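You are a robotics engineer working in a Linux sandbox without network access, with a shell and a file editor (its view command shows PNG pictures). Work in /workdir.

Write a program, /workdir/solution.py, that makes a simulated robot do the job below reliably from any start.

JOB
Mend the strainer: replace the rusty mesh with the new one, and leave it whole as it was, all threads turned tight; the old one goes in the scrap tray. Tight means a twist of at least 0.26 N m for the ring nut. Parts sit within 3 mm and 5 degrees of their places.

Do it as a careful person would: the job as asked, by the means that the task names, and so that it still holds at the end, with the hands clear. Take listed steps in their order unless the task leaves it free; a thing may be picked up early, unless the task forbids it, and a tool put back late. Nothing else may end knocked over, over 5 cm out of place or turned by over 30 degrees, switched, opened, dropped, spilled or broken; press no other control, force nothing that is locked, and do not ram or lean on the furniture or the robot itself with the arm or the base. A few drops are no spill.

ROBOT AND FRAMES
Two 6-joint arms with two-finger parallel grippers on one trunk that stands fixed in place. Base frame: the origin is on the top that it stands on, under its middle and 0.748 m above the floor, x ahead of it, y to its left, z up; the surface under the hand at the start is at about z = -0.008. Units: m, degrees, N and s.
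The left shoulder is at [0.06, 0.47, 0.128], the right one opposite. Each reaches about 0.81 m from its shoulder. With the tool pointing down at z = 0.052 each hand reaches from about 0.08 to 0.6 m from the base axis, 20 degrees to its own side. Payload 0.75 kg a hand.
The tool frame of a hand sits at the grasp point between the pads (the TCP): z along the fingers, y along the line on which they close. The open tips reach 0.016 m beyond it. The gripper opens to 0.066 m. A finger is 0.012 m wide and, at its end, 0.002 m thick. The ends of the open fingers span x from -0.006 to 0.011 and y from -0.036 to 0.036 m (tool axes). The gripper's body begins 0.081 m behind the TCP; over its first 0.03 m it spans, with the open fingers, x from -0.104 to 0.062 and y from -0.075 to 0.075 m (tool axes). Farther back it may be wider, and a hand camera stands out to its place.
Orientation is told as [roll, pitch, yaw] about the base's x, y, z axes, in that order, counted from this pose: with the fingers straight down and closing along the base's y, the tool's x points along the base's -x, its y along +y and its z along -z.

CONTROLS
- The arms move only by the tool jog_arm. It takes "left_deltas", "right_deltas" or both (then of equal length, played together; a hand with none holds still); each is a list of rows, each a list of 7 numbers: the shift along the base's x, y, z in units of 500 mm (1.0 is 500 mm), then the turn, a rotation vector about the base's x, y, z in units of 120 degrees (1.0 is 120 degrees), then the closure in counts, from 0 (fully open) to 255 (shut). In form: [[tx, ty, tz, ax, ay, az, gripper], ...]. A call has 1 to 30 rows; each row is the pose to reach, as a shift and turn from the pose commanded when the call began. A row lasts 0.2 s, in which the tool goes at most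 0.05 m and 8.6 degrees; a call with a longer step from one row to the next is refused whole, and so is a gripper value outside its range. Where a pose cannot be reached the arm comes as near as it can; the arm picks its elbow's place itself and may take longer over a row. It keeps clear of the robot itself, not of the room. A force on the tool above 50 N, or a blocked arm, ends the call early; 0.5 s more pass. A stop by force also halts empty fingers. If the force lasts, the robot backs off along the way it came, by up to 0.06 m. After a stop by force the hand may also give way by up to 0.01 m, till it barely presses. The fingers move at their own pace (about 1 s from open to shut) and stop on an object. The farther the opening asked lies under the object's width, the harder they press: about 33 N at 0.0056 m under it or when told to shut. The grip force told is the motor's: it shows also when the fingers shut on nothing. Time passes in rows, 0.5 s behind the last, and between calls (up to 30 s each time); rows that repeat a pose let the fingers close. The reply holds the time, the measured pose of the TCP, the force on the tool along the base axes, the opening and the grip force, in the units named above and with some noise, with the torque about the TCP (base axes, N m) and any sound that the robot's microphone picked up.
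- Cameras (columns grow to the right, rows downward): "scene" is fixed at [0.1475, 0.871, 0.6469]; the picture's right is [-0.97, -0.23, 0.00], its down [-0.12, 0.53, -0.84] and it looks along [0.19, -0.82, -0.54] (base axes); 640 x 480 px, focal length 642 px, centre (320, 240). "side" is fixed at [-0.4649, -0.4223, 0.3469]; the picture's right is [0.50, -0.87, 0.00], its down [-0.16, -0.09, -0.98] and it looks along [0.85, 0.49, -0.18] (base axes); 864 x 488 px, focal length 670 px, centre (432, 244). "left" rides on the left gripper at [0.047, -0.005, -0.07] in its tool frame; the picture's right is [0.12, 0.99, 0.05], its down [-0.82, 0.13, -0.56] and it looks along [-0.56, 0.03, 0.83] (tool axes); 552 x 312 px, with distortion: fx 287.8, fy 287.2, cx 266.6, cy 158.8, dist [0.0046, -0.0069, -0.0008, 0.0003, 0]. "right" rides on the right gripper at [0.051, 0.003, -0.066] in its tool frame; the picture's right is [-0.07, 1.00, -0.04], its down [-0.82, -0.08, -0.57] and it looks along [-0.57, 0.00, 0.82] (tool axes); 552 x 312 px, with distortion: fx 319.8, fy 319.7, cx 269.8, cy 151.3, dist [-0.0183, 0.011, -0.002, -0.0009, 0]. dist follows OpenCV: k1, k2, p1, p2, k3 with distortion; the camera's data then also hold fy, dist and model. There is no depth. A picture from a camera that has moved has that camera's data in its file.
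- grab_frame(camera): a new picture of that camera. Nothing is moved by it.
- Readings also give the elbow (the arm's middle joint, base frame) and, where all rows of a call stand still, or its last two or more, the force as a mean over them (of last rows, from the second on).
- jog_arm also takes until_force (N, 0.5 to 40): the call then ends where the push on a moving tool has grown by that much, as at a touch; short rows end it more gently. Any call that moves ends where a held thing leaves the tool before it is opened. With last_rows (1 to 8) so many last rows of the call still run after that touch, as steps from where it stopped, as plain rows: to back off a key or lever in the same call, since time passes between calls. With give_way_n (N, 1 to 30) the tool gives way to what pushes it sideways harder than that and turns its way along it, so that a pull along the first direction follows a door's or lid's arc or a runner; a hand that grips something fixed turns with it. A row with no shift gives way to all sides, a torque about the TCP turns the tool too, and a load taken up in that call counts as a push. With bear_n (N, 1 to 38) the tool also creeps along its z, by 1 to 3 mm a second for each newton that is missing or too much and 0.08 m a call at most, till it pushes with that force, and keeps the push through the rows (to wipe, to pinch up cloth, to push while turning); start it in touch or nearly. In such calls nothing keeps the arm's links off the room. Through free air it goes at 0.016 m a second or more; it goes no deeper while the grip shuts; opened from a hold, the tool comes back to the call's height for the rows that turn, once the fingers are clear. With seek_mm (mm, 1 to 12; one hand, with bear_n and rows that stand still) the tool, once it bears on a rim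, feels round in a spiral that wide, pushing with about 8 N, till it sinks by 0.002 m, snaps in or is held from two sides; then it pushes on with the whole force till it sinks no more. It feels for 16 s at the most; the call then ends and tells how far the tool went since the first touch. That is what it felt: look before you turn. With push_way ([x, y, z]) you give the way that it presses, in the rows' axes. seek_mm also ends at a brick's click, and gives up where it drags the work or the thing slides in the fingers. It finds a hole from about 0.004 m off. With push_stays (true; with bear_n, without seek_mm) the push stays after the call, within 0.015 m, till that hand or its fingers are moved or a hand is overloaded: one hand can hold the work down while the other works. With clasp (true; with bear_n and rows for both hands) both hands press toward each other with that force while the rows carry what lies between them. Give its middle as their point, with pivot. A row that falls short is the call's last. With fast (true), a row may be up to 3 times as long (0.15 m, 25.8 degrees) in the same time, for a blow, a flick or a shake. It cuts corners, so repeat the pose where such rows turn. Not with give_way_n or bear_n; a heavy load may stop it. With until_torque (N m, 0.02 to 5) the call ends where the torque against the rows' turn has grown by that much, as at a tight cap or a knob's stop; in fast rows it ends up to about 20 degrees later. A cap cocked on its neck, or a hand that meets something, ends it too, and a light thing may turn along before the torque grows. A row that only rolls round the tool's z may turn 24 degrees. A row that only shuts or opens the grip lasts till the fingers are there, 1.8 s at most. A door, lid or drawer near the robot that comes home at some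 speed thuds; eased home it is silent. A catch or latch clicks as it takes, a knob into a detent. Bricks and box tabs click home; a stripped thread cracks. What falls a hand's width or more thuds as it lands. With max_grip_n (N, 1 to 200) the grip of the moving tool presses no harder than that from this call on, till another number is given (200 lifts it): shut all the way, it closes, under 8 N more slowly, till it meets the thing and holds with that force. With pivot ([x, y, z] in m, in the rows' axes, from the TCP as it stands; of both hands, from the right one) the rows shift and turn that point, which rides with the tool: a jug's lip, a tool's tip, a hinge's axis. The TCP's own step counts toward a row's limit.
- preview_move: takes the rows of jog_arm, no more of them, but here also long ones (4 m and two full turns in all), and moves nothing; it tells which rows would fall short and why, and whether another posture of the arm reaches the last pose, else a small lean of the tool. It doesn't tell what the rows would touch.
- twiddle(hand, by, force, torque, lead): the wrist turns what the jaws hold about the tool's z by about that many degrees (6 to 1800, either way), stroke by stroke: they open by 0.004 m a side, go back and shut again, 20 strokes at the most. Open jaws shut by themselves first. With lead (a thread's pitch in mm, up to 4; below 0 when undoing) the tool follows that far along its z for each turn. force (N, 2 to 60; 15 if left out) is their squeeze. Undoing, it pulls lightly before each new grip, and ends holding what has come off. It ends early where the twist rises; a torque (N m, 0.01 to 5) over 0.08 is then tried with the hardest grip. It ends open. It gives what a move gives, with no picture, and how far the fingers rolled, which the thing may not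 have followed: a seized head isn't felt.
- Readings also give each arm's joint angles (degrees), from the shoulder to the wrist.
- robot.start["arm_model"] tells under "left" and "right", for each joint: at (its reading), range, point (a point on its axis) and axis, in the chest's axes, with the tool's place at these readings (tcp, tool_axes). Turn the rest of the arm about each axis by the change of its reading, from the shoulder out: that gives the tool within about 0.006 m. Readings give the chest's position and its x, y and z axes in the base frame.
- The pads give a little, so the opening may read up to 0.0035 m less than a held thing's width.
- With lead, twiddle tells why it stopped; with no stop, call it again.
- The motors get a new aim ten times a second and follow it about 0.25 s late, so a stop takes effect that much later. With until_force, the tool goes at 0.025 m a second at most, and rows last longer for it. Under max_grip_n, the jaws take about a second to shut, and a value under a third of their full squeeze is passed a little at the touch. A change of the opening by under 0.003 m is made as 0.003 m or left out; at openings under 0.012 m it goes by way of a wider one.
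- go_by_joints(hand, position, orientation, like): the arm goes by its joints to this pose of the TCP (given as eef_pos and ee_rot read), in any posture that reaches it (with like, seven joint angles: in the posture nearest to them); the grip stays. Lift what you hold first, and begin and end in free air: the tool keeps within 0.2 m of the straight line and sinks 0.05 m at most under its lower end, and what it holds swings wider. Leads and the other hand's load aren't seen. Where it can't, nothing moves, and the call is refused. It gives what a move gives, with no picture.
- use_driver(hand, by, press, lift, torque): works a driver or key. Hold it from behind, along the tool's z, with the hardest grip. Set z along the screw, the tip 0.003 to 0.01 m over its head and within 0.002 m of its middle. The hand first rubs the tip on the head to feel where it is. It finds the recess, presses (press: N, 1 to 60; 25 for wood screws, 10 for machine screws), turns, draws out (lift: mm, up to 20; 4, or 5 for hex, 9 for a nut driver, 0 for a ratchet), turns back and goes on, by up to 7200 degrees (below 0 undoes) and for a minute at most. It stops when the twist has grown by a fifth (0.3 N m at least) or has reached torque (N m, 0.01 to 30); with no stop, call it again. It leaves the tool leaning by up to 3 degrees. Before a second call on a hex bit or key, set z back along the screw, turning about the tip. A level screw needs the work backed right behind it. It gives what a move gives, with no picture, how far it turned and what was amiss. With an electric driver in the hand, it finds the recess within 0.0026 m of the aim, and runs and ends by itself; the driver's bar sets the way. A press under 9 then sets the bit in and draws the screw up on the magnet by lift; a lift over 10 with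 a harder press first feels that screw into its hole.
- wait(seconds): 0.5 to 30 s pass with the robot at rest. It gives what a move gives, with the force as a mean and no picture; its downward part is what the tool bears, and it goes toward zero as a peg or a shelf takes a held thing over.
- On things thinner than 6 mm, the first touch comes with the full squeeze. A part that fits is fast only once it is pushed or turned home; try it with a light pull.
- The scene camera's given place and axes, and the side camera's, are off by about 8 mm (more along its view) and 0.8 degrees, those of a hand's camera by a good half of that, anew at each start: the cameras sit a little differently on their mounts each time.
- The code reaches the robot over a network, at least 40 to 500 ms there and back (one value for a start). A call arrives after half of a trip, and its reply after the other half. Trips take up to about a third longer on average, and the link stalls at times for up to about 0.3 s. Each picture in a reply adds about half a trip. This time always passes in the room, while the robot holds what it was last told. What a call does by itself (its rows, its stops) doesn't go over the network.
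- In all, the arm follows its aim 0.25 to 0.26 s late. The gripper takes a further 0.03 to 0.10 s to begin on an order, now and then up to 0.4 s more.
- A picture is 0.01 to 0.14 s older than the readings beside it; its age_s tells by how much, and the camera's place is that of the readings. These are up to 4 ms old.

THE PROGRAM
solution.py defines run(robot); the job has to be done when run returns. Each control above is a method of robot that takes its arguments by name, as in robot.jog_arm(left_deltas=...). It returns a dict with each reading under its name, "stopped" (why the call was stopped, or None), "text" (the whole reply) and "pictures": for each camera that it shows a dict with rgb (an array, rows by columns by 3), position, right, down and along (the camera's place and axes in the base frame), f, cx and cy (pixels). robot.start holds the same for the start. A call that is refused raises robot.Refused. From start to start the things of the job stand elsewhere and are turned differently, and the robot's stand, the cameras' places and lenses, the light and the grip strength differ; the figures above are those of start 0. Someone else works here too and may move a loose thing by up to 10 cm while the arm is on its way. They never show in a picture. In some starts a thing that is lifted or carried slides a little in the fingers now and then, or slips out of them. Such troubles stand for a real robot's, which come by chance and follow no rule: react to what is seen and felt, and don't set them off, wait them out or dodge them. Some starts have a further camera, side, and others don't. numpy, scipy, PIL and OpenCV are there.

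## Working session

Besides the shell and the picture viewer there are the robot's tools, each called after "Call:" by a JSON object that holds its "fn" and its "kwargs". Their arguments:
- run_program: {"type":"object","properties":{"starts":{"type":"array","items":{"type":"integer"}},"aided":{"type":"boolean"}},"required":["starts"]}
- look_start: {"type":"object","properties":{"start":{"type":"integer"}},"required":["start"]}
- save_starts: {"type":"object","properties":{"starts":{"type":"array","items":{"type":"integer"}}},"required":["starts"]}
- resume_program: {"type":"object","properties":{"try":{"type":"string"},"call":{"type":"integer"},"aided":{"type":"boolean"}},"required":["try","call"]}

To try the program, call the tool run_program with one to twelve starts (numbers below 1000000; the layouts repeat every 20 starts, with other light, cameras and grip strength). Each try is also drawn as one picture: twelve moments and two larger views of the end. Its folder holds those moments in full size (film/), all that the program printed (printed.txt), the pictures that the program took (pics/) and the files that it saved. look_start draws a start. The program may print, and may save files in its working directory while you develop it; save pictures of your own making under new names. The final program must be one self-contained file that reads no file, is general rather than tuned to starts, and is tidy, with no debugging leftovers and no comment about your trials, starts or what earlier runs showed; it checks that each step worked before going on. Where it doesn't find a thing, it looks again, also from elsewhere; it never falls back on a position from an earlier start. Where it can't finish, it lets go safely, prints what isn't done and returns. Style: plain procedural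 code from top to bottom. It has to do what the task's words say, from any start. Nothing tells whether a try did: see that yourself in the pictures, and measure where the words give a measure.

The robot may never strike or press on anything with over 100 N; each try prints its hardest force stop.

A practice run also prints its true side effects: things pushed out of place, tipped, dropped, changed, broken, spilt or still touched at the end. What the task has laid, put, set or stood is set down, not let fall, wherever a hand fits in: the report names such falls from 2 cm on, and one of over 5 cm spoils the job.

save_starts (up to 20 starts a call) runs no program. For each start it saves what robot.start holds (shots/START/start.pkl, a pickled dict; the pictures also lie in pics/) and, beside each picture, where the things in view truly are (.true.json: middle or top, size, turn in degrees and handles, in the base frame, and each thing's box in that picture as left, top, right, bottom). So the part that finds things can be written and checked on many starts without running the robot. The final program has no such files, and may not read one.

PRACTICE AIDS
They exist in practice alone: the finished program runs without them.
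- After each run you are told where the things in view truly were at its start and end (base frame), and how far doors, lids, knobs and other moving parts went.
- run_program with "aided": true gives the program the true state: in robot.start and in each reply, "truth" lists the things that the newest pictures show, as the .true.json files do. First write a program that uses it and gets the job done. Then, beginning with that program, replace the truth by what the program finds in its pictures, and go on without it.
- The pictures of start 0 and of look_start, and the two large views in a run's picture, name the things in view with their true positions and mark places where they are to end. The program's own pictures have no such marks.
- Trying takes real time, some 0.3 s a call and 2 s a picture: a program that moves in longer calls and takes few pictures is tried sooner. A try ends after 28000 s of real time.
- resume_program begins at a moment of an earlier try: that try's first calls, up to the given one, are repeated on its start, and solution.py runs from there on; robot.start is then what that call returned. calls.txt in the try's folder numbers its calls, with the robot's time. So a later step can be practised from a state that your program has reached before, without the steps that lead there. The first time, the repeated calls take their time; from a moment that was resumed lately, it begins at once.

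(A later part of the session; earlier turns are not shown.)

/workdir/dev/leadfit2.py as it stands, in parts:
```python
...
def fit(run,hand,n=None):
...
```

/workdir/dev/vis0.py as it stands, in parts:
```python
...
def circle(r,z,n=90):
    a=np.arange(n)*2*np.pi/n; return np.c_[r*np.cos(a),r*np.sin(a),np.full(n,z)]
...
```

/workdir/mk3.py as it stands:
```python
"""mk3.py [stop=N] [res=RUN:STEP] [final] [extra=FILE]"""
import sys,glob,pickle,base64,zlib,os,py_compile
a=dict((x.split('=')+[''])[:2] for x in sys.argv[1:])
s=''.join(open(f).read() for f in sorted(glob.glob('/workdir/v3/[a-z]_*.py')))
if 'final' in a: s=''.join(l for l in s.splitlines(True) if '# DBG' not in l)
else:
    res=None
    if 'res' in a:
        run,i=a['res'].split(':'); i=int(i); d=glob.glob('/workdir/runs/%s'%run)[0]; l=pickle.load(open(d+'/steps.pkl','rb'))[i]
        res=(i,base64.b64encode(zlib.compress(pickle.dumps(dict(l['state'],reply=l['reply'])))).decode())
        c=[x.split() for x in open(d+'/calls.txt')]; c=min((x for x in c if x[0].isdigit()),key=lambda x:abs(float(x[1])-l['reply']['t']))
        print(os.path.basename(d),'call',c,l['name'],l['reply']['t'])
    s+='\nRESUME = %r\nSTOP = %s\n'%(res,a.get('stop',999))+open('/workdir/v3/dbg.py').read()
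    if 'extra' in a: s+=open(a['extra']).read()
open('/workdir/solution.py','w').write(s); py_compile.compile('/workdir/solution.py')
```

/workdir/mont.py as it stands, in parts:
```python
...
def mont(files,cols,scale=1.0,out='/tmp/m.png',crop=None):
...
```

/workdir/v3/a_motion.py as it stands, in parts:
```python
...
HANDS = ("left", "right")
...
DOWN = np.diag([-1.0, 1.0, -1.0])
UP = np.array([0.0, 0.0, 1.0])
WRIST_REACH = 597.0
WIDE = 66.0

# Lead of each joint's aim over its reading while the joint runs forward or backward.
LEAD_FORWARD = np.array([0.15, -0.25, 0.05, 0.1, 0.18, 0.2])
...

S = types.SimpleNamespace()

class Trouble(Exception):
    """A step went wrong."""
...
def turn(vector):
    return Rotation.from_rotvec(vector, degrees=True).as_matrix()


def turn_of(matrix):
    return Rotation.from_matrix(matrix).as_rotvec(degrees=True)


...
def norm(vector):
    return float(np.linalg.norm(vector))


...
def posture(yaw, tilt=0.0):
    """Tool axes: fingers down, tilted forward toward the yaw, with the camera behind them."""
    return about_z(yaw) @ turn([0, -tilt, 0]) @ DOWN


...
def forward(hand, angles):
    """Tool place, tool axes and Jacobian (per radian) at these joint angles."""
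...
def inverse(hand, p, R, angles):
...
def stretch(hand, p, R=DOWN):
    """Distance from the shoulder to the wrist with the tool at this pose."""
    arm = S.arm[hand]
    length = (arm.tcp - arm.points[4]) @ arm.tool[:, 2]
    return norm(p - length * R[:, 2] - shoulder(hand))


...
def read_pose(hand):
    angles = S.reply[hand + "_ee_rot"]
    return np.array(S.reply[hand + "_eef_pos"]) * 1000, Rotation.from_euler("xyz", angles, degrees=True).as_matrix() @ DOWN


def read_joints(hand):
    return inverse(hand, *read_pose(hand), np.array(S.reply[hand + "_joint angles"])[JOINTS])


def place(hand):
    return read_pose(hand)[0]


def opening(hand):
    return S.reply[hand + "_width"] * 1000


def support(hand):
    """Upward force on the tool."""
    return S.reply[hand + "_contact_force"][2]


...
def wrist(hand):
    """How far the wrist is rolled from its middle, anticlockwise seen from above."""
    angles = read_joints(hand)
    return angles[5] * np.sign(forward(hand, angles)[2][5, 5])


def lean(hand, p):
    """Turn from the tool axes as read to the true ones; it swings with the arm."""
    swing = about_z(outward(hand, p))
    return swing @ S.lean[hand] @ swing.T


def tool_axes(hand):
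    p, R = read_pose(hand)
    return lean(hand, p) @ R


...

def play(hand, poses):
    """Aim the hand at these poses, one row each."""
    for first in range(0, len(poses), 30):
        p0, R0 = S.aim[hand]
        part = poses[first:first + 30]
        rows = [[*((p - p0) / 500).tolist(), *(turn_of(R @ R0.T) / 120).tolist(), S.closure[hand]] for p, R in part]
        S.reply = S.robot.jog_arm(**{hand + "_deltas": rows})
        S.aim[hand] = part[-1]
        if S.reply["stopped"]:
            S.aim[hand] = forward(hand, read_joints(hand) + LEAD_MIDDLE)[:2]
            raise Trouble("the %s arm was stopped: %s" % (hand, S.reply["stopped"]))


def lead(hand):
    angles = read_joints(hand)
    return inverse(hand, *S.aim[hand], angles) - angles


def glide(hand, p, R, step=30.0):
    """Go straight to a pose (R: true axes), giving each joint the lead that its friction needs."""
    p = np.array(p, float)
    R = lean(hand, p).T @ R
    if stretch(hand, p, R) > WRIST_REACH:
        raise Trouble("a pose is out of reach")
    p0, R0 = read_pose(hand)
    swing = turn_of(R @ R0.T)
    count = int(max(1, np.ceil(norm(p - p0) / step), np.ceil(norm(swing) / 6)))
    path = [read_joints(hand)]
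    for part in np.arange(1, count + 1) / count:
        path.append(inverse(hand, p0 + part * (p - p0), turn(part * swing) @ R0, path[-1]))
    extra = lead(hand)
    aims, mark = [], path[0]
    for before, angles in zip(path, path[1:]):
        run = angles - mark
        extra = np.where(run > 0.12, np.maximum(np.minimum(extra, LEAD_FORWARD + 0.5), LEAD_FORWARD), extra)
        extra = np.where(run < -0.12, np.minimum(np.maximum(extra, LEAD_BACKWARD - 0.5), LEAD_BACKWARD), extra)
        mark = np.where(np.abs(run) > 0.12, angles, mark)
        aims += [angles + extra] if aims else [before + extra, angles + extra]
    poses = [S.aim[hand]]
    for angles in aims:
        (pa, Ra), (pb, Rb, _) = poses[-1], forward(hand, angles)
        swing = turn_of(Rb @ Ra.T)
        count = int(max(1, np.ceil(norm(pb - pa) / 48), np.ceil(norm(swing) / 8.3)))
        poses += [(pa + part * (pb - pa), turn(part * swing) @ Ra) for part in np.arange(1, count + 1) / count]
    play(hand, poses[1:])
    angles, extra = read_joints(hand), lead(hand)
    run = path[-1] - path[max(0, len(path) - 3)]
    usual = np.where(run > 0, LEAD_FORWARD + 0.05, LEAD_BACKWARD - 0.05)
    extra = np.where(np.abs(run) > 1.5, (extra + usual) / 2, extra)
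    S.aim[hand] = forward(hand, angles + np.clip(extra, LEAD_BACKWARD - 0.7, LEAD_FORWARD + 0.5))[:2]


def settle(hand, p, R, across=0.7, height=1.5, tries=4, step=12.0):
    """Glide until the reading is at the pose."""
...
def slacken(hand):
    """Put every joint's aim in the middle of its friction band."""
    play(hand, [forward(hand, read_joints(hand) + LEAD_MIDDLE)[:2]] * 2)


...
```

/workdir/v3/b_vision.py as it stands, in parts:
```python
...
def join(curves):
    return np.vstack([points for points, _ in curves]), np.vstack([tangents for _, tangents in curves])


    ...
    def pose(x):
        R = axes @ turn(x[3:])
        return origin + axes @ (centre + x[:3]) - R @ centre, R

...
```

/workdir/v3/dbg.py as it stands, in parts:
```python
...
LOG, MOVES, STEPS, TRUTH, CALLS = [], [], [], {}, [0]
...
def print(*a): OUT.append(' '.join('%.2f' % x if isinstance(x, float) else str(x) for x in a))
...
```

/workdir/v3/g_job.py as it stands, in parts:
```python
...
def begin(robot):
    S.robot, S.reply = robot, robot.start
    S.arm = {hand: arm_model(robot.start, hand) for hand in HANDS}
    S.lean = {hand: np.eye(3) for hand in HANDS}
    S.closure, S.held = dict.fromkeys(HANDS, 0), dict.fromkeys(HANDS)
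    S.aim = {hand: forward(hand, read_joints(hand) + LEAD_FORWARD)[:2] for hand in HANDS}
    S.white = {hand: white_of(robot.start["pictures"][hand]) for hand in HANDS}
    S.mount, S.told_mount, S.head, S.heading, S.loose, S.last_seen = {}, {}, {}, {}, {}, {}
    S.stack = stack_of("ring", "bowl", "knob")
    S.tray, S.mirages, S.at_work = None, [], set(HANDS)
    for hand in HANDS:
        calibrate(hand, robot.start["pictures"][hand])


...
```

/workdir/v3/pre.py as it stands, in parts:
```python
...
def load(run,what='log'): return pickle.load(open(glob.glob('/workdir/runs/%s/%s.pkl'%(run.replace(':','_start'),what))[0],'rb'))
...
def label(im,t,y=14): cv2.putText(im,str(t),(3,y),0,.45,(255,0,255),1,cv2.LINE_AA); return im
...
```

View /tmp/m.png

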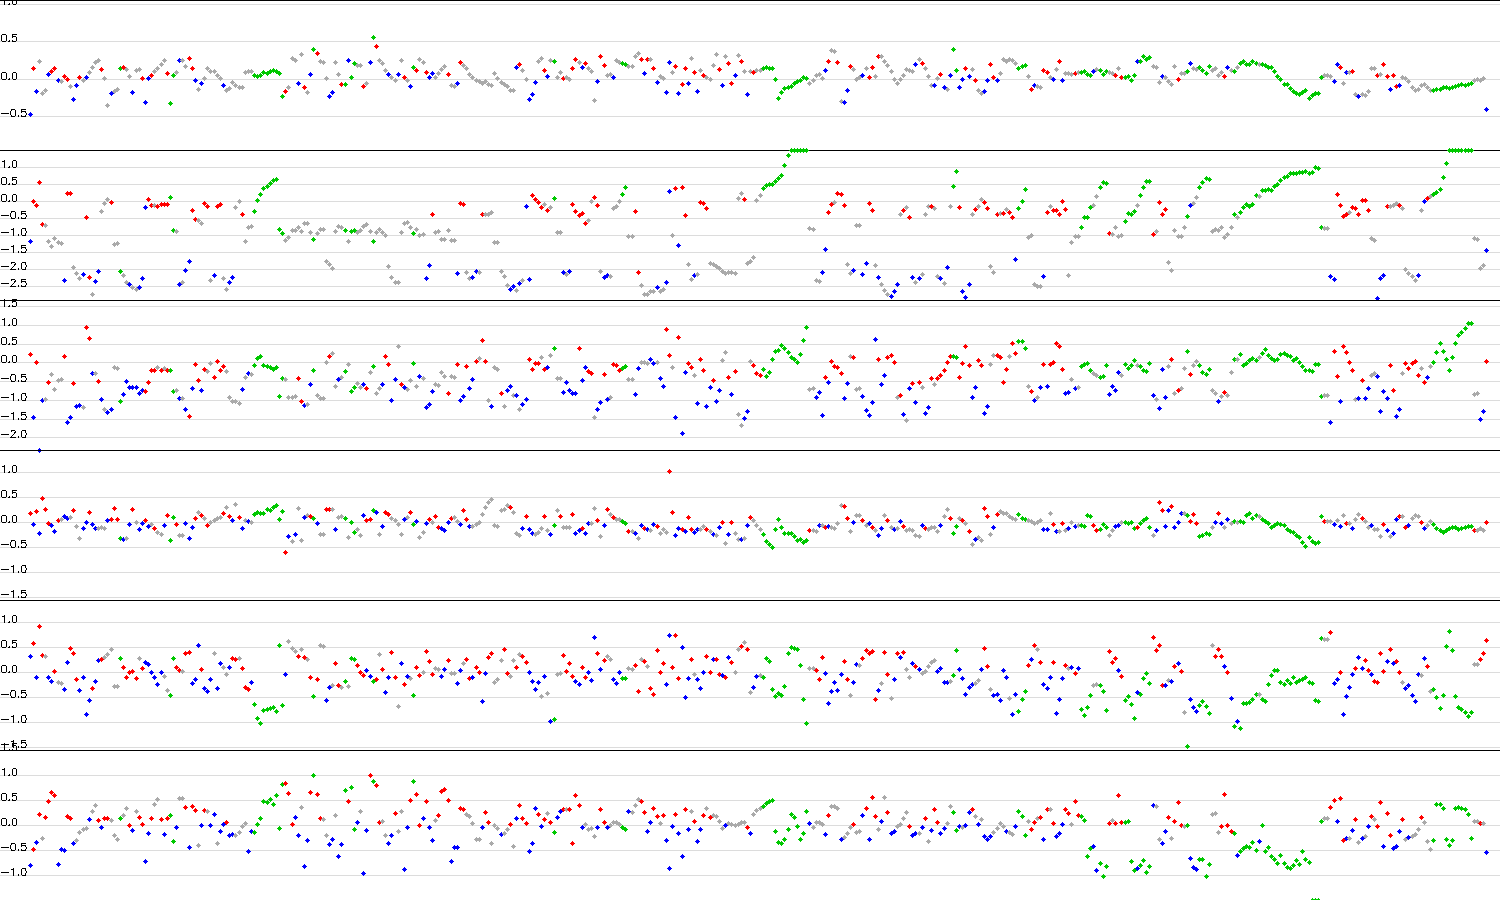

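```bash
cd /workdir; cat > /tmp/t5.py <<'E'
exec(open('/workdir/dev/leadfit2.py').read())
A,l,dq=fit('022:0','left')
q=np.array([m['q1'] for _,_,m in A]); c=q+l
for i in list(range(262,300))+list(range(420,440)):
    m=A[i][2]; print(i,m['by'].split('/')[-1][:5],m['n'],'%.1f'%(m['t']-A[i-1][2]['t']),' | '.join('%6.2f %6.2f %5.2f'%(c[i,j]-c[i-1,j],dq[i,j],l[i,j]) for j in (0,1,2,3,4)))
E
python3 /tmp/t5.py
```

```text
022:0 left 468 off [-0.78  0.84  7.99  1.11 -0.66  0.05] cmd0 [275.72  89.94 284.59] [-0.31 -0.26 -0.06] half [0.09 1.04 0.38 0.09 0.15 0.21] mid [-1.22 -0.46] lead0 [ 0.04 -0.84 -0.32 -0.02 -0.13 -0.02]
262 glide 2 1.2  -0.01  -0.17 -0.15 |  -1.71   0.01 -1.84 |   0.07  -0.33 -0.55 |  -0.02   0.21  0.08 |   0.05   0.43 -0.15
263 glide 2 1.2   0.49   0.17  0.17 |  -0.33  -0.04 -2.14 |   0.73   0.01  0.17 |  -0.27   0.00 -0.19 |  -0.38  -0.07 -0.46
264 glide 2 1.6   0.01   0.05  0.13 |  -0.33  -0.43 -2.04 |   0.45   0.47  0.15 |  -0.23  -0.42  0.00 |  -0.19  -0.46 -0.19
265 slack 2 1.2  -0.10   0.03 -0.00 |   1.28  -0.06 -0.70 |  -0.76   0.10 -0.72 |   0.14   0.01  0.14 |   0.20  -0.14  0.15
266 nudge 2 1.6   0.00  -0.02  0.02 |   0.00   0.02 -0.72 |  -0.00  -0.03 -0.69 |   0.00  -0.00  0.14 |   0.00   0.01  0.14
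267 glide 4 2.1  -0.10  -0.13  0.05 |  -3.08  -1.66 -2.14 |  -3.50  -3.27 -0.91 |   0.11   0.22  0.04 |   5.78   5.64  0.28
268 glide 9 3.0   0.00  -0.09  0.14 |  -4.75  -5.06 -1.83 | -14.95 -14.59 -1.27 |  -0.11  -0.01 -0.06 |  19.80  19.64  0.44
269 glide 5 1.7   2.89   3.01  0.02 |  20.18  18.42 -0.07 | -26.07 -25.95 -1.39 |  -0.17  -0.22 -0.02 |   7.29   7.34  0.39
270 glide 14 4.2   9.54   9.40  0.16 |   4.84   5.03 -0.27 |  -7.71  -8.05 -1.05 |   1.04   1.12 -0.10 |   2.00   1.97  0.41
271 glide 2 1.2  -0.08   0.03  0.04 |  -1.56   0.07 -1.89 |   1.54  -0.14  0.63 |  -0.09  -0.02 -0.17 |  -0.72   0.23 -0.54
272 glide 2 1.6   0.48   0.22  0.30 |  -0.48  -0.12 -2.24 |   1.31   1.85  0.10 |  -0.87  -0.77 -0.26 |  -0.23  -0.40 -0.37
273 glide 2 1.2   0.06   0.05  0.31 |  -0.17   0.03 -2.43 |  -1.29  -0.62 -0.58 |  -0.05  -0.20 -0.11 |   0.05  -0.10 -0.22
274 glide 2 1.2   0.00   0.08  0.24 |  -0.18   0.00 -2.62 |   0.08  -0.16 -0.34 |   0.25  -0.00  0.14 |   0.77   0.15  0.39
275 glide 2 1.1  -0.07  -0.02  0.18 |  -0.19  -0.06 -2.74 |   0.72   0.23  0.15 |   0.16   0.26  0.04 |  -0.01   0.42 -0.04
276 glide 2 1.7  -0.09  -0.00  0.10 |  -0.28  -0.23 -2.79 |   0.19   0.14  0.20 |  -0.08   0.05 -0.09 |  -0.57  -0.09 -0.51
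277 glide 2 1.3  -0.08   0.02 -0.00 |  -0.04  -0.17 -2.66 |   0.05   0.23  0.02 |  -0.25  -0.20 -0.14 |  -0.38  -0.74 -0.15
278 glide 2 1.2  -0.10  -0.05 -0.05 |  -0.07  -0.27 -2.46 |  -0.87   0.09 -0.94 |   0.07   0.06 -0.13 |   0.82   0.30  0.37
279 glide 2 1.6   0.00  -0.04 -0.01 |   2.08  -0.00 -0.38 |   2.72   2.64 -0.86 |   0.01  -0.13  0.02 |  -2.01  -1.94  0.31
280 glide 2 1.2   0.05  -0.01  0.05 |   0.26   0.14 -0.26 |  -1.38  -0.87 -1.37 |   0.14   0.22 -0.07 |   0.48   0.39  0.40
281 glide 2 1.2   0.06  -0.01  0.13 |   0.10   0.01 -0.18 |  -0.19  -0.02 -1.54 |  -0.08  -0.00 -0.15 |  -0.32   0.01  0.07
282 glide 2 1.3   0.07   0.08  0.12 |   0.09   0.40 -0.49 |  -0.17  -1.02 -0.70 |  -0.08  -0.09 -0.14 |  -0.14   0.03 -0.11
283 glide 2 1.7  -0.04  -0.03  0.10 |  -1.93  -0.17 -2.25 |   1.20   1.05 -0.55 |  -0.04  -0.02 -0.16 |  -0.27  -0.56  0.18
284 glide 2 1.2  -0.01  -0.11  0.20 |  -0.16  -0.03 -2.37 |  -0.83  -0.33 -1.04 |  -0.02   0.08 -0.26 |   0.65   0.72  0.12
285 glide 2 1.1   0.09   0.03  0.26 |  -0.15  -0.26 -2.27 |   0.81   0.30 -0.53 |  -0.10  -0.09 -0.27 |  -0.45  -0.39  0.07
286 glide 2 1.3   0.06   0.11  0.21 |   0.12  -0.01 -2.14 |  -0.10   0.02 -0.65 |  -0.01  -0.23 -0.05 |  -0.05   0.03 -0.01
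287 glide 2 1.7   0.02   0.07  0.15 |   1.77   0.01 -0.38 |  -0.80  -0.11 -1.34 |   0.20   0.28 -0.12 |   0.00  -0.04  0.03
288 glide 2 1.2  -0.06   0.06  0.04 |   0.21  -0.02 -0.16 |  -0.15  -0.30 -1.19 |  -0.11  -0.09 -0.14 |   0.05  -0.04  0.11
289 glide 2 1.2  -0.11   0.00 -0.08 |   0.21   0.21 -0.16 |   0.99   0.22 -0.43 |  -0.02  -0.07 -0.09 |   0.08   0.00  0.19
290 glide 2 1.2  -0.11  -0.11 -0.09 |   0.02   0.08 -0.22 |  -0.08   0.09 -0.59 |   0.04   0.05 -0.10 |   0.09   0.04  0.24
291 creep 2 1.7   0.02  -0.08  0.01 |  -1.96   0.03 -2.20 |   1.28   1.12 -0.42 |  -0.04   0.04 -0.18 |  -1.14  -0.93  0.02
292 creep 2 1.2   0.33   0.28  0.06 |  -0.18  -0.10 -2.28 |   1.25   1.16 -0.33 |  -0.08  -0.20 -0.06 |  -1.38  -1.43  0.07
293 creep 2 1.2  -0.30  -0.12 -0.11 |  -0.09   0.05 -2.41 |   1.10   0.98 -0.21 |   0.17  -0.02  0.13 |  -0.97  -0.71 -0.19
294 creep 2 1.2  -0.06  -0.04 -0.14 |  -0.13  -0.59 -1.96 |   1.16   0.95 -0.00 |   0.14   0.00  0.26 |  -1.31  -1.31 -0.19
295 creep 2 1.3  -0.02  -0.22  0.05 |   1.74  -0.06 -0.15 |   0.29   0.12  0.16 |   0.13   0.32  0.08 |  -0.05  -0.06 -0.18
296 creep 2 1.2   0.38   0.03  0.40 |   0.52  -0.07  0.44 |   0.14   0.12  0.18 |  -0.47  -0.18 -0.21 |   0.01  -0.12 -0.05
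297 creep 2 1.2   0.16   0.45  0.11 |   0.59   0.17  0.86 |   0.03   0.07  0.15 |   0.00  -0.13 -0.08 |   0.64   0.15  0.44
298 creep 2 1.4  -0.46  -0.24 -0.11 |   0.43   1.46 -0.18 |   0.29   0.83 -0.39 |   0.20   0.05  0.07 |  -0.65  -0.27  0.05
299 creep 2 1.2  -0.05  -0.16 -0.00 |  -2.87  -0.42 -2.64 |   2.43   2.07 -0.03 |   0.07   0.10  0.04 |  -3.06  -2.88 -0.12
420 glide 14 4.1   0.40   0.44  0.16 |   3.74   4.06 -0.13 |  -6.53  -5.87 -1.04 |  -0.22  -0.11 -0.07 |   2.47   2.32  0.01
421 glide 5 1.7  -0.30  -0.08 -0.06 |   2.89   3.21 -0.45 |   6.31   4.82  0.45 |   0.28   0.07  0.14 |  -9.20  -8.36 -0.83
422 glide 2 1.7  -0.22  -0.38  0.10 |   0.24   0.19 -0.41 |   1.87   2.04  0.27 |   0.23   0.39 -0.01 |  -2.40  -2.74 -0.49
423 nudge 2 1.1  -0.00   0.00  0.09 |  -0.00  -0.07 -0.34 |   0.00   0.27  0.01 |  -0.00   0.00 -0.01 |  -0.00  -0.20 -0.29
424 glide 2 1.6   0.47   0.46  0.10 |   1.17   1.02 -0.19 |   0.56   0.78 -0.21 |  -0.43  -0.33 -0.12 |  -1.54  -1.78 -0.05
425 glide 2 1.2  -0.30  -0.00 -0.20 |   0.15   0.19 -0.22 |  -0.80  -0.03 -0.98 |   0.20   0.02  0.06 |   0.36   0.24  0.08
426 glide 2 1.3  -0.29  -0.25 -0.23 |  -0.04   0.15 -0.41 |  -0.33  -0.34 -0.96 |   0.19   0.09  0.16 |   0.11  -0.10  0.29
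427 glide 2 1.6  -0.03  -0.06 -0.20 |   0.70   0.29  0.01 |   1.67   1.17 -0.46 |   0.12   0.19  0.08 |  -1.91  -1.71  0.09
428 glide 2 1.3   0.02   0.03 -0.21 |   0.42   0.39  0.03 |  -0.80  -0.31 -0.95 |  -0.08  -0.02  0.02 |   0.50   0.33  0.25
429 glide 2 1.1  -0.01  -0.05 -0.16 |   0.02   0.32 -0.27 |  -0.31  -0.56 -0.69 |  -0.06   0.06 -0.10 |   0.16   0.37  0.04
430 slack 2 1.6   0.40   0.09  0.15 |  -0.89  -0.05 -1.11 |   0.45   0.09 -0.34 |  -0.13  -0.17 -0.06 |  -0.29  -0.20 -0.04
431 nudge 2 1.6  -0.00  -0.00  0.15 |   0.00   0.04 -1.15 |   0.00  -0.06 -0.28 |   0.00   0.08 -0.14 |  -0.00   0.15 -0.19
432 glide 4 2.1   0.01   0.12  0.05 |  -3.36  -1.65 -2.87 |  -2.17  -2.08 -0.37 |  -0.09  -0.09 -0.14 |   4.30   4.31 -0.20
433 glide 6 2.4   0.00  -0.01  0.06 |  -3.95  -4.54 -2.28 |  -6.69  -5.77 -1.29 |  -0.09   0.05 -0.28 |  10.40   9.82  0.37
434 glide 17 4.2   3.57   3.44  0.19 |  -5.02  -5.11 -2.20 | -12.00 -12.51 -0.77 |   0.81   0.57 -0.05 |  17.31  17.67  0.02
435 glide 13 3.9  13.06  13.22  0.04 |   8.88   6.85 -0.17 |  -5.64  -5.46 -0.95 |  -1.42  -1.31 -0.15 |  -2.29  -2.50  0.22
436 glide 2 1.7  -0.70  -0.54 -0.13 |   0.04   0.04 -0.16 |   1.50   0.62 -0.08 |  -0.15  -0.04 -0.27 |   0.61   0.37  0.46
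437 glide 3 1.9   0.38   0.19  0.06 |   0.06   0.04 -0.14 |   2.79   3.45 -0.74 |  -0.36  -0.40 -0.22 |  -3.28  -2.99  0.17
438 glide 2 1.1  -0.05   0.11 -0.10 |   0.05  -0.02 -0.08 |  -1.22  -0.53 -1.44 |   0.04  -0.24  0.06 |   0.62   0.57  0.22
439 glide 2 1.2  -0.25  -0.26 -0.09 |   0.05   0.10 -0.13 |  -0.23  -0.42 -1.25 |   0.30   0.24  0.12 |  -0.03   0.20 -0.01
```

```bash
cd /workdir; cat > /tmp/t5.py <<'E'
exec(open('/workdir/dev/leadfit2.py').read())
A,l,dq=fit('022:0','left')
q=np.array([m['q1'] for _,_,m in A]); c=q+l; n=np.array([m['n'] for _,_,m in A]); free=np.array([abs(m['F'][2])<5 and not 52<m['w']<58 for _,_,m in A])
by=np.array([m['by'].split('/')[-1] for _,_,m in A])
# motor torque from the wrench
tau=np.array([forward('left',m['q1'])[2].T@np.r_[np.array(m['F'])/1000,m['T']] for _,_,m in A])
def sc(x,y,cols,t,xl=None):
    im=np.full((300,380,3),255,np.uint8); xl=xl or (x.min(),x.max()); yl=(y.min(),y.max())
    for a,b,cc in zip(x,y,cols): cv2.circle(im,(int(10+360*np.clip((a-xl[0])/(xl[1]-xl[0]),0,1)),int(290-270*(b-yl[0])/(yl[1]-yl[0]))),2,cc,-1)
    return label(im,'%s x%.1f..%.1f y%.1f..%.1f'%(t,*xl,*yl))
ims=[]
for j in (1,2,4):
    k=free&(abs(dq[:,j])>.15); cols=[((255,0,0) if d>0 else (0,0,255)) if b=='glide' else ((255,160,0) if d>0 else (0,200,200)) for d,b in zip(dq[k,j],by[k])]
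    ims+=[sc(dq[k,j]/np.maximum(n[k]-1,1),l[k,j],cols,'l%d~v'%j,(-3,3)),sc(q[k,j],l[k,j],cols,'l~q'),sc(tau[k,j],l[k,j],cols,'l~tau'),sc(l[k,{1:2,2:4,4:1}[j]],l[k,j],cols,'l~l')]
os.system('rm -f /tmp/m.png'); mont(ims,4)
E
python3 /tmp/t5.py
```

```text
022:0 left 468 off [-0.78  0.84  7.99  1.11 -0.66  0.05] cmd0 [275.72  89.94 284.59] [-0.31 -0.26 -0.06] half [0.09 1.04 0.38 0.09 0.15 0.21] mid [-1.22 -0.46] lead0 [ 0.04 -0.84 -0.32 -0.02 -0.13 -0.02]
```

View /tmp/m.png

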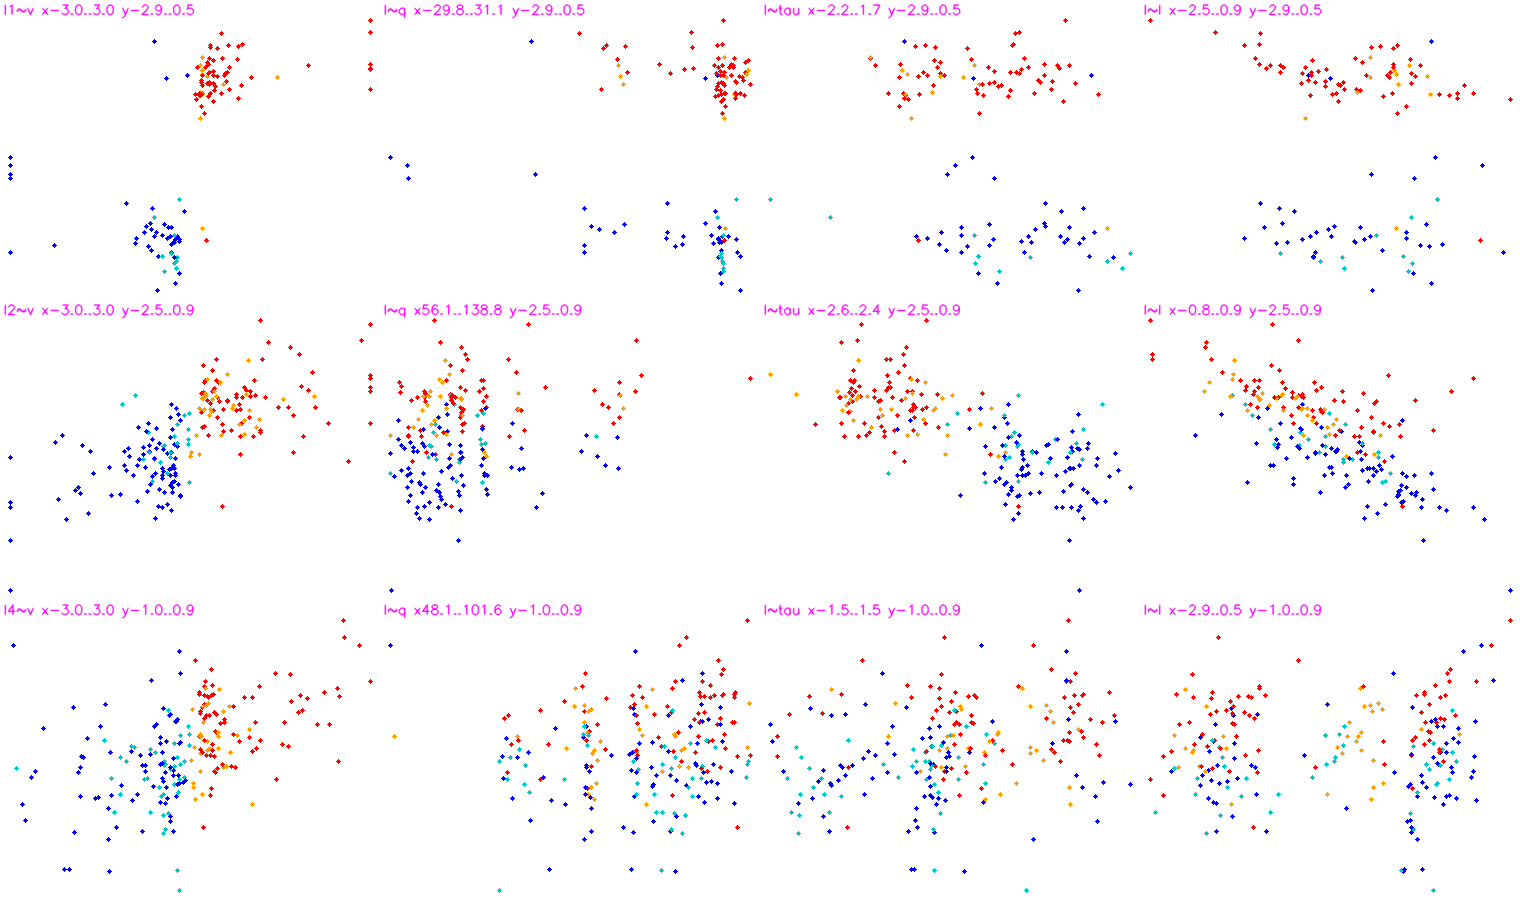

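```bash
cd /workdir; cat > /tmp/t5.py <<'E'
exec(open('/workdir/dev/leadfit2.py').read())
A,l,dq=fit('022:0','left')
q=np.array([m['q1'] for _,_,m in A]); c=q+l; n=np.array([m['n'] for _,_,m in A]); free=np.array([abs(m['F'][2])<5 and not 52<m['w']<58 for _,_,m in A])
half=np.array([.09,1.04,.2,.05,.05,.15]); mid=np.array([0,-1.22,-.46,0,0,0]); r=l-mid-half*np.sign(dq)
P=np.array([p for p,_,_ in A]); Z=np.array([m['p'] for _,_,m in A]); dP=np.diff(P,axis=0,prepend=P[:1]); dc=np.diff(c,axis=0,prepend=c[:1])
k=np.where(free&(abs(dq[:,[1,2,4]])>.12).all(1)&(q[:,1]>15)&(n<5))[0]
print(len(k),np.cov(r[k][:,[1,2,4]].T)); w,v=np.linalg.eigh(np.cov(r[k][:,[1,2,4]].T)); print(w**.5,v)
k=np.where(free&(abs(dq[:,2])>.15)&(n<4))[0]; k=k[k>5]
for name,X in (('sign',np.c_[np.sign(dq[k,2])]),('dc',np.c_[np.sign(dq[k,2]),dc[k][:,[1,2,4]]]),('lead',np.c_[np.sign(dq[k,2]),l[k,1],l[k-1,1],l[k-2,1],l[k-3,1]]),('ar',np.c_[np.sign(dq[k,2]),l[k-1,2],l[k-2,2],l[k-1,4],dc[k,2]]),('dz',np.c_[np.sign(dq[k,2]),np.clip(dP[k,2],-3,3),np.clip(dP[k-1,2],-3,3),np.clip(dP[k-2,2],-3,3),dP[k,2]])):
    X=np.c_[X,np.ones(len(k))]; b=np.linalg.lstsq(X,l[k,2],rcond=None)[0]; print(name,b,(l[k,2]-X@b).std())
for i in list(range(276,296)): print(i,'%.1f %.1f'%(P[i,2],dP[i,2]),dq[i,[1,2,4]],r[i,[1,2,4]])
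E
python3 /tmp/t5.py
```

```text
022:0 left 468 off [-0.78  0.84  7.99  1.11 -0.66  0.05] cmd0 [275.72  89.94 284.59] [-0.31 -0.26 -0.06] half [0.09 1.04 0.38 0.09 0.15 0.21] mid [-1.22 -0.46] lead0 [ 0.04 -0.84 -0.32 -0.02 -0.13 -0.02]
54 [[ 0.2  -0.11  0.07]
 [-0.11  0.25 -0.14]
 [ 0.07 -0.14  0.09]]
[0.1  0.35 0.64] [[-0.03  0.85 -0.53]
 [ 0.48  0.48  0.73]
 [ 0.88 -0.23 -0.42]]
sign [ 0.36 -0.5 ] 0.3183354684227208
dc [ 0.34 -0.06 -0.   -0.04 -0.5 ] 0.3129862661153709
lead [ 0.36 -0.11  0.05 -0.04 -0.   -0.61] 0.30621510566423604
ar [ 0.13  0.27 -0.01 -0.28  0.15 -0.39] 0.2628815004764431
dz [ 0.36 -0.01 -0.    0.01  0.01 -0.49] 0.3154252457553133
276 213.4 1.2 [-0.23  0.14 -0.09] [-0.53  0.46 -0.46]
277 213.5 0.1 [-0.17  0.23 -0.74] [-0.4   0.28 -0.1 ]
278 218.5 5.0 [-0.27  0.09  0.3 ] [-0.2  -0.68  0.32]
279 187.5 -31.0 [-0.    2.64 -1.94] [ 1.88 -0.6   0.36]
280 192.4 4.9 [ 0.14 -0.87  0.39] [-0.08 -0.71  0.35]
281 192.5 0.1 [ 0.01 -0.02  0.01] [ 0.   -0.88  0.02]
282 192.6 0.1 [ 0.4  -1.02  0.03] [-0.31 -0.04 -0.16]
283 202.4 9.8 [-0.17  1.05 -0.56] [ 0.01 -0.29  0.23]
284 208.0 5.6 [-0.03 -0.33  0.72] [-0.11 -0.38  0.07]
285 205.0 -3.0 [-0.26  0.3  -0.39] [-0.01 -0.27  0.12]
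286 204.6 -0.5 [-0.01  0.02  0.03] [ 0.12 -0.39 -0.06]
287 194.1 -10.4 [ 0.01 -0.11 -0.04] [-0.2  -0.68  0.08]
288 193.2 -1.0 [-0.02 -0.3  -0.04] [ 2.1  -0.53  0.16]
289 186.5 -6.7 [0.21 0.22 0.  ] [ 0.02 -0.17  0.14]
290 186.7 0.2 [0.08 0.09 0.04] [-0.04 -0.33  0.19]
291 196.1 9.4 [ 0.03  1.12 -0.93] [-2.02 -0.16  0.07]
292 191.0 -5.1 [-0.1   1.16 -1.43] [-0.02 -0.07  0.12]
293 186.0 -5.0 [ 0.05  0.98 -0.71] [-2.23  0.05 -0.14]
294 181.0 -5.0 [-0.59  0.95 -1.31] [ 0.3   0.26 -0.14]
295 165.2 -15.8 [-0.06  0.12 -0.06] [ 2.11  0.42 -0.13]
```

```bash
cd /workdir; cat > xp/noise.py <<'E'

def _run(robot):
    begin(robot); h='left'
    glide('right',[210,-330,240],DOWN); glide(h,[250,60,270],DOWN); slacken(h); D={}
    def seq(name,d,rows,n=20,ramp=True,**kw):
        o=[]
        for k in range(n):
            S.reply=robot.jog_arm(left_deltas=[[*(np.array(d)/500*((i+1)/rows if ramp else 1)),0,0,0,0] for i in range(rows)],**kw); o.append(np.r_[place(h),read_joints(h),S.reply['t']])
        D[name]=np.array(o)
    seq('zero',[0,0,0],2,8); seq('tiny1',[0,0,.01],1); seq('tiny10',[0,0,.01],10,12); seq('d.5',[0,0,-.5],1,40); seq('u1',[0,0,1],1,40); seq('d1x5',[0,0,-1],5,40); seq('u2hold',[0,0,2],3,20,False); seq('d1uf',[0,0,-1],1,40,until_force=30)
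    pickle.dump(D,open('D.pkl','wb'))
E
python3 mk3.py extra=xp/noise.py
```

```text
(no output)
```

Call:
{"fn": "run_program", "kwargs": {"starts": [0], "aided": true}}

```text
start 0: the program ran to its end; ended at 285 s after 223 calls; force stops 0; side effects: none; picture: runs/024_start0/film.png
truly, at the start (base frame, m): new mesh middle [0.179, -0.057, 0.028], turned 170.0 degrees; swirl plug middle [0.251, 0.028, 0.104], turned -91.0 degrees; strainer bowl middle [0.251, 0.028, 0.098], turned -91.0 degrees; ring nut middle [0.251, 0.028, 0.057], turned -91.0 degrees; drain knob middle [0.251, 0.028, 0.142], turned -91.0 degrees; rusty mesh middle [0.251, 0.028, 0.074], turned -91.0 degrees; scrap top [0.351, -0.157, 0.004], turned 83.0 degrees; strainer head middle [0.251, 0.028, 0.03], turned -91.0 degrees; strainer board middle [0.312, 0.033, -0.004], turned -95.0 degrees; scrap tray middle [0.351, -0.157, 0.011], turned 83.0 degrees; teal t-shirt middle [0.581, -0.168, 0.024], its own corners (two of the hem, then the upper outer ends) [[0.66, -0.171, -0.006], [0.587, -0.172, -0.006], [0.541, -0.065, -0.007], [0.628, -0.249, -0.007]], the middle of its top edge [0.499, -0.137, -0.003], 20% lying open; strainer leaflet middle [0.627, 0.222, 0.125], turned -100.0 degrees
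truly, at the end (base frame, m): new mesh middle [0.179, -0.057, 0.028], turned 170.0 degrees; swirl plug middle [0.251, 0.028, 0.104], turned -91.0 degrees; strainer bowl middle [0.251, 0.028, 0.098], turned -91.0 degrees; ring nut middle [0.251, 0.028, 0.057], turned -91.0 degrees; drain knob middle [0.251, 0.028, 0.142], turned -91.0 degrees; rusty mesh middle [0.251, 0.028, 0.074], turned -91.0 degrees; scrap top [0.351, -0.157, 0.004], turned 83.0 degrees; strainer head middle [0.251, 0.028, 0.03], turned -91.0 degrees; strainer board middle [0.312, 0.033, -0.004], turned -95.0 degrees; scrap tray middle [0.351, -0.157, 0.011], turned 83.0 degrees; folded teal t-shirt middle [0.517, -0.446, 0.028], turned 85.0 degrees; folded teal t-shirt middle [0.516, -0.441, 0.006], turned 84.0 degrees; linen tray middle [0.517, -0.443, -0.002], turned 85.0 degrees; strainer leaflet middle [0.627, 0.222, 0.125], turned -100.0 degrees
 steps 0 t 285.1 L 0 M 3
```

```bash
cd /workdir; python3 - <<'E'
import pickle,numpy as np
np.set_printoptions(suppress=True,precision=2,linewidth=300)
D=pickle.load(open('runs/024_start0/D.pkl','rb'))
for k,v in D.items():
    d=np.diff(v,axis=0); print(k,'std',d[:,:9].std(0)); print('   z',*['%.1f'%x for x in d[:,2]]); print('   q1',*['%.2f'%x for x in v[:,3]-v[0,3]])
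E
```

```text
zero std [0.   0.   0.03 0.   0.   0.01 0.   0.01 0.  ]
   z 0.0 0.0 0.0 0.0 0.0 0.1 0.0
   q1 0.00 0.00 0.00 0.00 0.00 0.00 -0.00 -0.00
tiny1 std [0.   0.   0.   0.01 0.01 0.01 0.02 0.01 0.  ]
   z 0.0 0.0 0.0 0.0 0.0 0.0 0.0 0.0 0.0 0.0 0.0 0.0 0.0 0.0 0.0 0.0 0.0 0.0 0.0
   q1 0.00 0.00 0.00 0.00 0.00 0.00 0.00 0.00 0.00 0.00 0.00 0.00 0.00 0.04 0.04 0.04 0.04 0.04 0.04 0.04
tiny10 std [0. 0. 0. 0. 0. 0. 0. 0. 0.]
   z 0.0 0.0 0.0 0.0 0.0 0.0 0.0 0.0 0.0 0.0 0.0
   q1 0.00 0.00 0.00 0.00 0.00 0.00 0.00 0.00 0.00 0.00 0.00 0.00
d.5 std [0.18 0.23 0.7  0.02 0.07 0.17 0.03 0.11 0.02]
   z 0.0 0.0 -1.2 -0.1 -1.2 0.0 -2.5 -1.4 0.0 -1.7 -0.5 -0.7 -1.2 -1.2 -0.1 0.0 -0.3 -2.1 -0.1 -0.1 -0.1 0.0 0.0 -1.7 -0.6 -1.7 -0.9 -0.6 -0.3 0.0 0.0 -1.0 0.0 0.0 -0.8 -1.8 -0.6 -0.6 -0.1
   q1 0.00 -0.05 -0.05 -0.07 -0.07 -0.10 -0.11 -0.07 -0.09 -0.09 -0.03 -0.03 -0.05 -0.10 -0.10 -0.10 -0.10 -0.10 -0.10 -0.10 -0.08 -0.08 -0.15 -0.15 -0.13 -0.14 -0.13 -0.11 -0.11 -0.11 -0.11 -0.13 -0.14 -0.14 -0.15 -0.13 -0.17 -0.17 -0.14 -0.14
u1 std [0.19 0.25 0.83 0.02 0.1  0.22 0.04 0.13 0.02]
   z 0.2 0.0 1.8 0.2 1.6 2.8 0.0 1.0 2.1 2.2 2.2 0.5 1.4 2.6 2.5 1.9 0.2 2.8 1.1 1.9 2.8 0.6 2.1 1.3 2.4 0.7 1.4 1.3 1.0 1.0 0.9 1.2 0.0 1.4 0.8 0.5 1.2 1.3 0.9
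   q1 0.00 0.01 -0.01 0.02 0.01 -0.01 0.02 -0.02 -0.01 0.03 -0.01 -0.00 -0.00 -0.00 0.00 0.01 0.02 0.00 0.00 0.03 0.03 0.06 0.03 0.05 0.02 0.02 0.01 0.01 -0.01 -0.01 0.01 0.02 0.01 0.01 0.01 0.02 -0.00 0.02 -0.03 0.02
d1x5 std [0.27 0.37 1.1  0.03 0.1  0.26 0.04 0.18 0.03]
   z -1.7 -0.3 -2.8 0.0 -4.0 -2.7 -0.8 -2.6 -2.3 -1.0 -4.1 0.0 -3.4 0.0 -1.9 -1.0 -0.7 -1.0 -1.6 -1.8 0.4 -0.8 -0.3 -1.6 -0.8 -1.5 -1.9 0.0 -0.3 -2.3 -1.1 -0.7 -1.2 0.0 -0.7 -1.8 0.0 -1.3 -1.8
   q1 0.00 0.03 0.02 0.02 0.03 0.02 0.02 0.01 0.05 0.01 0.04 0.04 0.05 0.03 0.03 0.01 0.01 0.09 0.12 0.09 0.08 0.06 0.06 0.09 -0.00 -0.00 0.02 0.07 0.09 0.10 0.14 0.09 0.11 0.13 0.13 0.11 0.09 0.10 0.14 0.08
u2hold std [0.22 0.46 1.49 0.03 0.14 0.34 0.04 0.19 0.02]
   z 0.3 4.1 2.5 2.8 4.0 0.9 4.6 4.3 4.8 3.4 2.1 1.6 4.8 0.0 4.0 1.4 1.8 2.2 2.0
   q1 0.00 0.00 0.01 -0.03 0.04 0.05 -0.01 0.05 0.05 0.04 0.04 0.03 0.03 0.03 0.05 -0.01 0.02 0.01 -0.04 -0.06
d1uf std [0.25 0.39 1.1  0.03 0.11 0.29 0.05 0.17 0.02]
   z -0.7 0.0 -1.4 -2.6 0.0 -4.3 -2.9 -0.1 -3.3 -1.3 -0.1 -2.0 -3.2 -2.1 -1.2 -1.4 0.0 -2.4 0.0 -1.3 -3.4 -1.0 -1.4 -0.9 -1.3 -0.5 -2.2 0.0 -0.5 -1.9 -1.8 -0.5 -0.7 -0.6 -1.7 -0.7 -1.6 -0.1 0.0
   q1 0.00 0.04 0.03 0.01 -0.01 0.03 0.00 0.02 0.01 -0.03 -0.04 -0.03 -0.01 -0.00 -0.00 -0.01 0.01 -0.01 -0.08 -0.08 -0.07 -0.06 -0.10 -0.06 -0.09 -0.06 0.04 0.03 0.03 0.05 0.02 0.02 0.01 0.06 0.04 0.07 -0.01 0.01 0.06 0.06
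```

```bash
cd /workdir; python3 - <<'E'
p='/workdir/v3/a_motion.py'; s=open(p).read()
a=s.index("# Lead of each joint's aim"); b=s.index("S = types.SimpleNamespace()")
s=s[:a]+'''# A joint's aim leads its reading by its sag, and by its friction in the way that it runs.
SAG = np.array([0, -1.2, -0.46, 0, 0, 0])
FRICTION = np.array([0.12, 1.05, 0.32, 0.05, 0.13, 0.12])

'''+s[b:]
s=s[:s.index("def play(hand")]+'''def lead(hand):
    angles = read_joints(hand)
    return inverse(hand, *S.aim[hand], angles) - angles


def play(hand, poses):
    """Aim the hand at these poses, one row each, and note how much of each joint's friction is taken up."""
    angles, extra = read_joints(hand), lead(hand)
    for first in range(0, len(poses), 30):
        p0, R0 = S.aim[hand]
        part = poses[first:first + 30]
        rows = [[*((p - p0) / 500).tolist(), *(turn_of(R @ R0.T) / 120).tolist(), S.closure[hand]] for p, R in part]
        S.reply = S.robot.jog_arm(**{hand + "_deltas": rows})
        S.aim[hand] = part[-1]
        if S.reply["stopped"]:
            S.aim[hand] = forward(hand, read_joints(hand) + 0.3 * SAG)[:2]
            raise Trouble("the %s arm was stopped: %s" % (hand, S.reply["stopped"]))
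    run = read_joints(hand) - angles
    strained = np.clip(S.strain[hand] + lead(hand) - extra, -FRICTION, FRICTION)
    S.strain[hand] = np.where(np.abs(run) > np.maximum(0.07, FRICTION / 4), np.sign(run) * FRICTION, strained)


def glide(hand, p, R, step=30.0):
    """Go straight to a pose (R: true axes), giving each joint the lead that it needs."""
    p = np.array(p, float)
    R = lean(hand, p).T @ R
    if stretch(hand, p, R) > WRIST_REACH:
        raise Trouble("a pose is out of reach")
    p0, R0 = read_pose(hand)
    swing = turn_of(R @ R0.T)
    count = int(max(1, np.ceil(norm(p - p0) / step), np.ceil(norm(swing) / 6)))
    mark = angles = read_joints(hand)
    strain, aims = S.strain[hand], []
    for part in np.arange(1, count + 1) / count:
        before, angles = angles, inverse(hand, p0 + part * (p - p0), turn(part * swing) @ R0, angles)
        runs = np.abs(angles - mark) > 0.12
        strain, mark = np.where(runs, np.sign(angles - mark) * FRICTION, strain), np.where(runs, angles, mark)
        aims += [angles + SAG + strain] if aims else [before + SAG + strain, angles + SAG + strain]
    poses = [S.aim[hand]]
    for aim in aims:
        (pa, Ra), (pb, Rb, _) = poses[-1], forward(hand, aim)
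        swing = turn_of(Rb @ Ra.T)
        count = int(max(1, np.ceil(norm(pb - pa) / 48), np.ceil(norm(swing) / 8.3)))
        poses += [(pa + part * (pb - pa), turn(part * swing) @ Ra) for part in np.arange(1, count + 1) / count]
    play(hand, poses[1:] + poses[-1:])
    S.strain[hand] = strain
    S.aim[hand] = forward(hand, read_joints(hand) + 0.88 * lead(hand) + 0.12 * (SAG + strain))[:2]


def tip(hand):
    """The point that has to be placed, in the tool's axes."""
    return S.held[hand].origin if S.held[hand] else np.zeros(3)


def miss(hand, p, R):
    return place(hand) - p + (tool_axes(hand) - R) @ tip(hand)


def creep(hand, p, R):
    """One short step toward a pose; rather than reverse the sticky shoulder, the tool pitches a little."""
    angles = read_joints(hand)
    run = inverse(hand, p, lean(hand, p).T @ R, angles) - angles
    _, axes, J = forward(hand, angles)
    pitch = np.linalg.pinv(J) @ np.r_[np.cross(axes @ tip(hand), J[3:, 1]), J[3:, 1]]
    if abs(run[1]) < 0.6 * abs(pitch[1]) and np.sign(run[1]) * S.strain[hand][1] < FRICTION[1] / 2:
        run -= pitch * run[1] / pitch[1]
    uptake = np.where(np.abs(run) > 0.05, np.sign(run) * FRICTION - S.strain[hand], 0)
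    play(hand, [forward(hand, angles + lead(hand) + run + uptake)[:2]] * 2)


def settle(hand, p, R, across=0.7, height=1.5):
    """Move until the reading is at the pose."""
    for _ in range(7):
        off, askew = miss(hand, p, R), norm(turn_of(tool_axes(hand) @ R.T))
        if norm(off[:2]) < across and abs(off[2]) < height and askew < 1:
            return
        if norm(off) > 8 or askew > 2.5 or abs(support(hand)) > 6:
            glide(hand, p, R, 10)
        else:
            creep(hand, p, R)


def nudge(hand, rise=0.0, rows=2):
    """Raise or lower the aim, whatever the tool meets."""
    p, R = S.aim[hand]
    play(hand, [(p + rise * UP, R)] * rows)


def feel(hand, p, R, force, step=2.0):
    """Creep straight down to a place; tells whether this force held the tool up before it."""
    for _ in range(int((place(hand)[2] - p[2]) / step + force + 8)):
        height = place(hand)[2]
        if support(hand) > 5:
            nudge(hand, -max(1.5, (force - support(hand)) / 4))
        else:
            creep(hand, np.r_[p[:2], height - step], R)
        if place(hand)[2] < p[2]:
            return False
        if support(hand) > force + 8 * max(0, height - place(hand)[2] - 0.6):
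            break
    return True


def ease(hand):
    """Stop pushing or pulling."""
    for _ in range(5):
        if abs(support(hand) - 1) > 3.5:
            nudge(hand, (support(hand) - 1) / 2.5)


def grip(hand, width):
    S.closure[hand] = int(round(255 * (1 - width / WIDE)))
    nudge(hand)
    return opening(hand)


def roll(hand, angle, step=20.0, rise=0.0):
    """Turn the wrist alone; positive is anticlockwise seen from above."""
    p, R = S.aim[hand]
    count = int(max(1, np.ceil(abs(angle) / step)))
    play(hand, [(p + part * rise * UP, turn(-R[:, 2] * angle * part) @ R) for part in np.arange(1, count + 1) / count])
'''
open(p,'w').write(s)
p='/workdir/v3/g_job.py'; s=open(p).read()
s=s.replace('''read_joints(hand) + LEAD_FORWARD)[:2] for hand in HANDS}
''','''read_joints(hand) + 0.67 * SAG)[:2] for hand in HANDS}
    S.strain = {hand: np.zeros(6) for hand in HANDS}
''')
open(p,'w').write(s)
E
cat > xp/fine.py <<'E'

def _run(robot):
    begin(robot); h='left'; rg=np.random.default_rng(1)
    glide('right',[210,-330,240],DOWN)
    for k in range(8):
        p=np.array([330,140+(k%2)*40,100+k*8.])+rg.normal(size=3)*3 if k%4 else np.array([260,20,220.]); R=posture(rg.uniform(-90,0))
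        S.held[h]=types.SimpleNamespace(origin=np.array([0,0,40.]),axes=DOWN,stack={'mesh':0})
        glide(h,np.r_[place(h)[:2],230],R); glide(h,np.r_[p[:2],230],R); n=len(MOVES); settle(h,p,R,.5); print('settle',len(MOVES)-n,miss(h,p,R),*['%.1f'%norm((m['foot']-p)[:2]) for m in MOVES[n:]])
        n=len(MOVES); st=2 if k<5 else 5; feel(h,p-(20 if k<5 else 45)*UP,R,8,st); print('  feel',st,*['%.1f/%.0f'%(norm((m['foot']-p)[:2]),p[2]-m['p'][2]) for m in MOVES[n:]])
        p=place(h); roll(h,120-wrist(h)); a=place(h)-p; roll(h,-240); print('  roll',a,place(h)-p); roll(h,120)
E
python3 mk3.py extra=xp/fine.py
```

```text
(no output)
```

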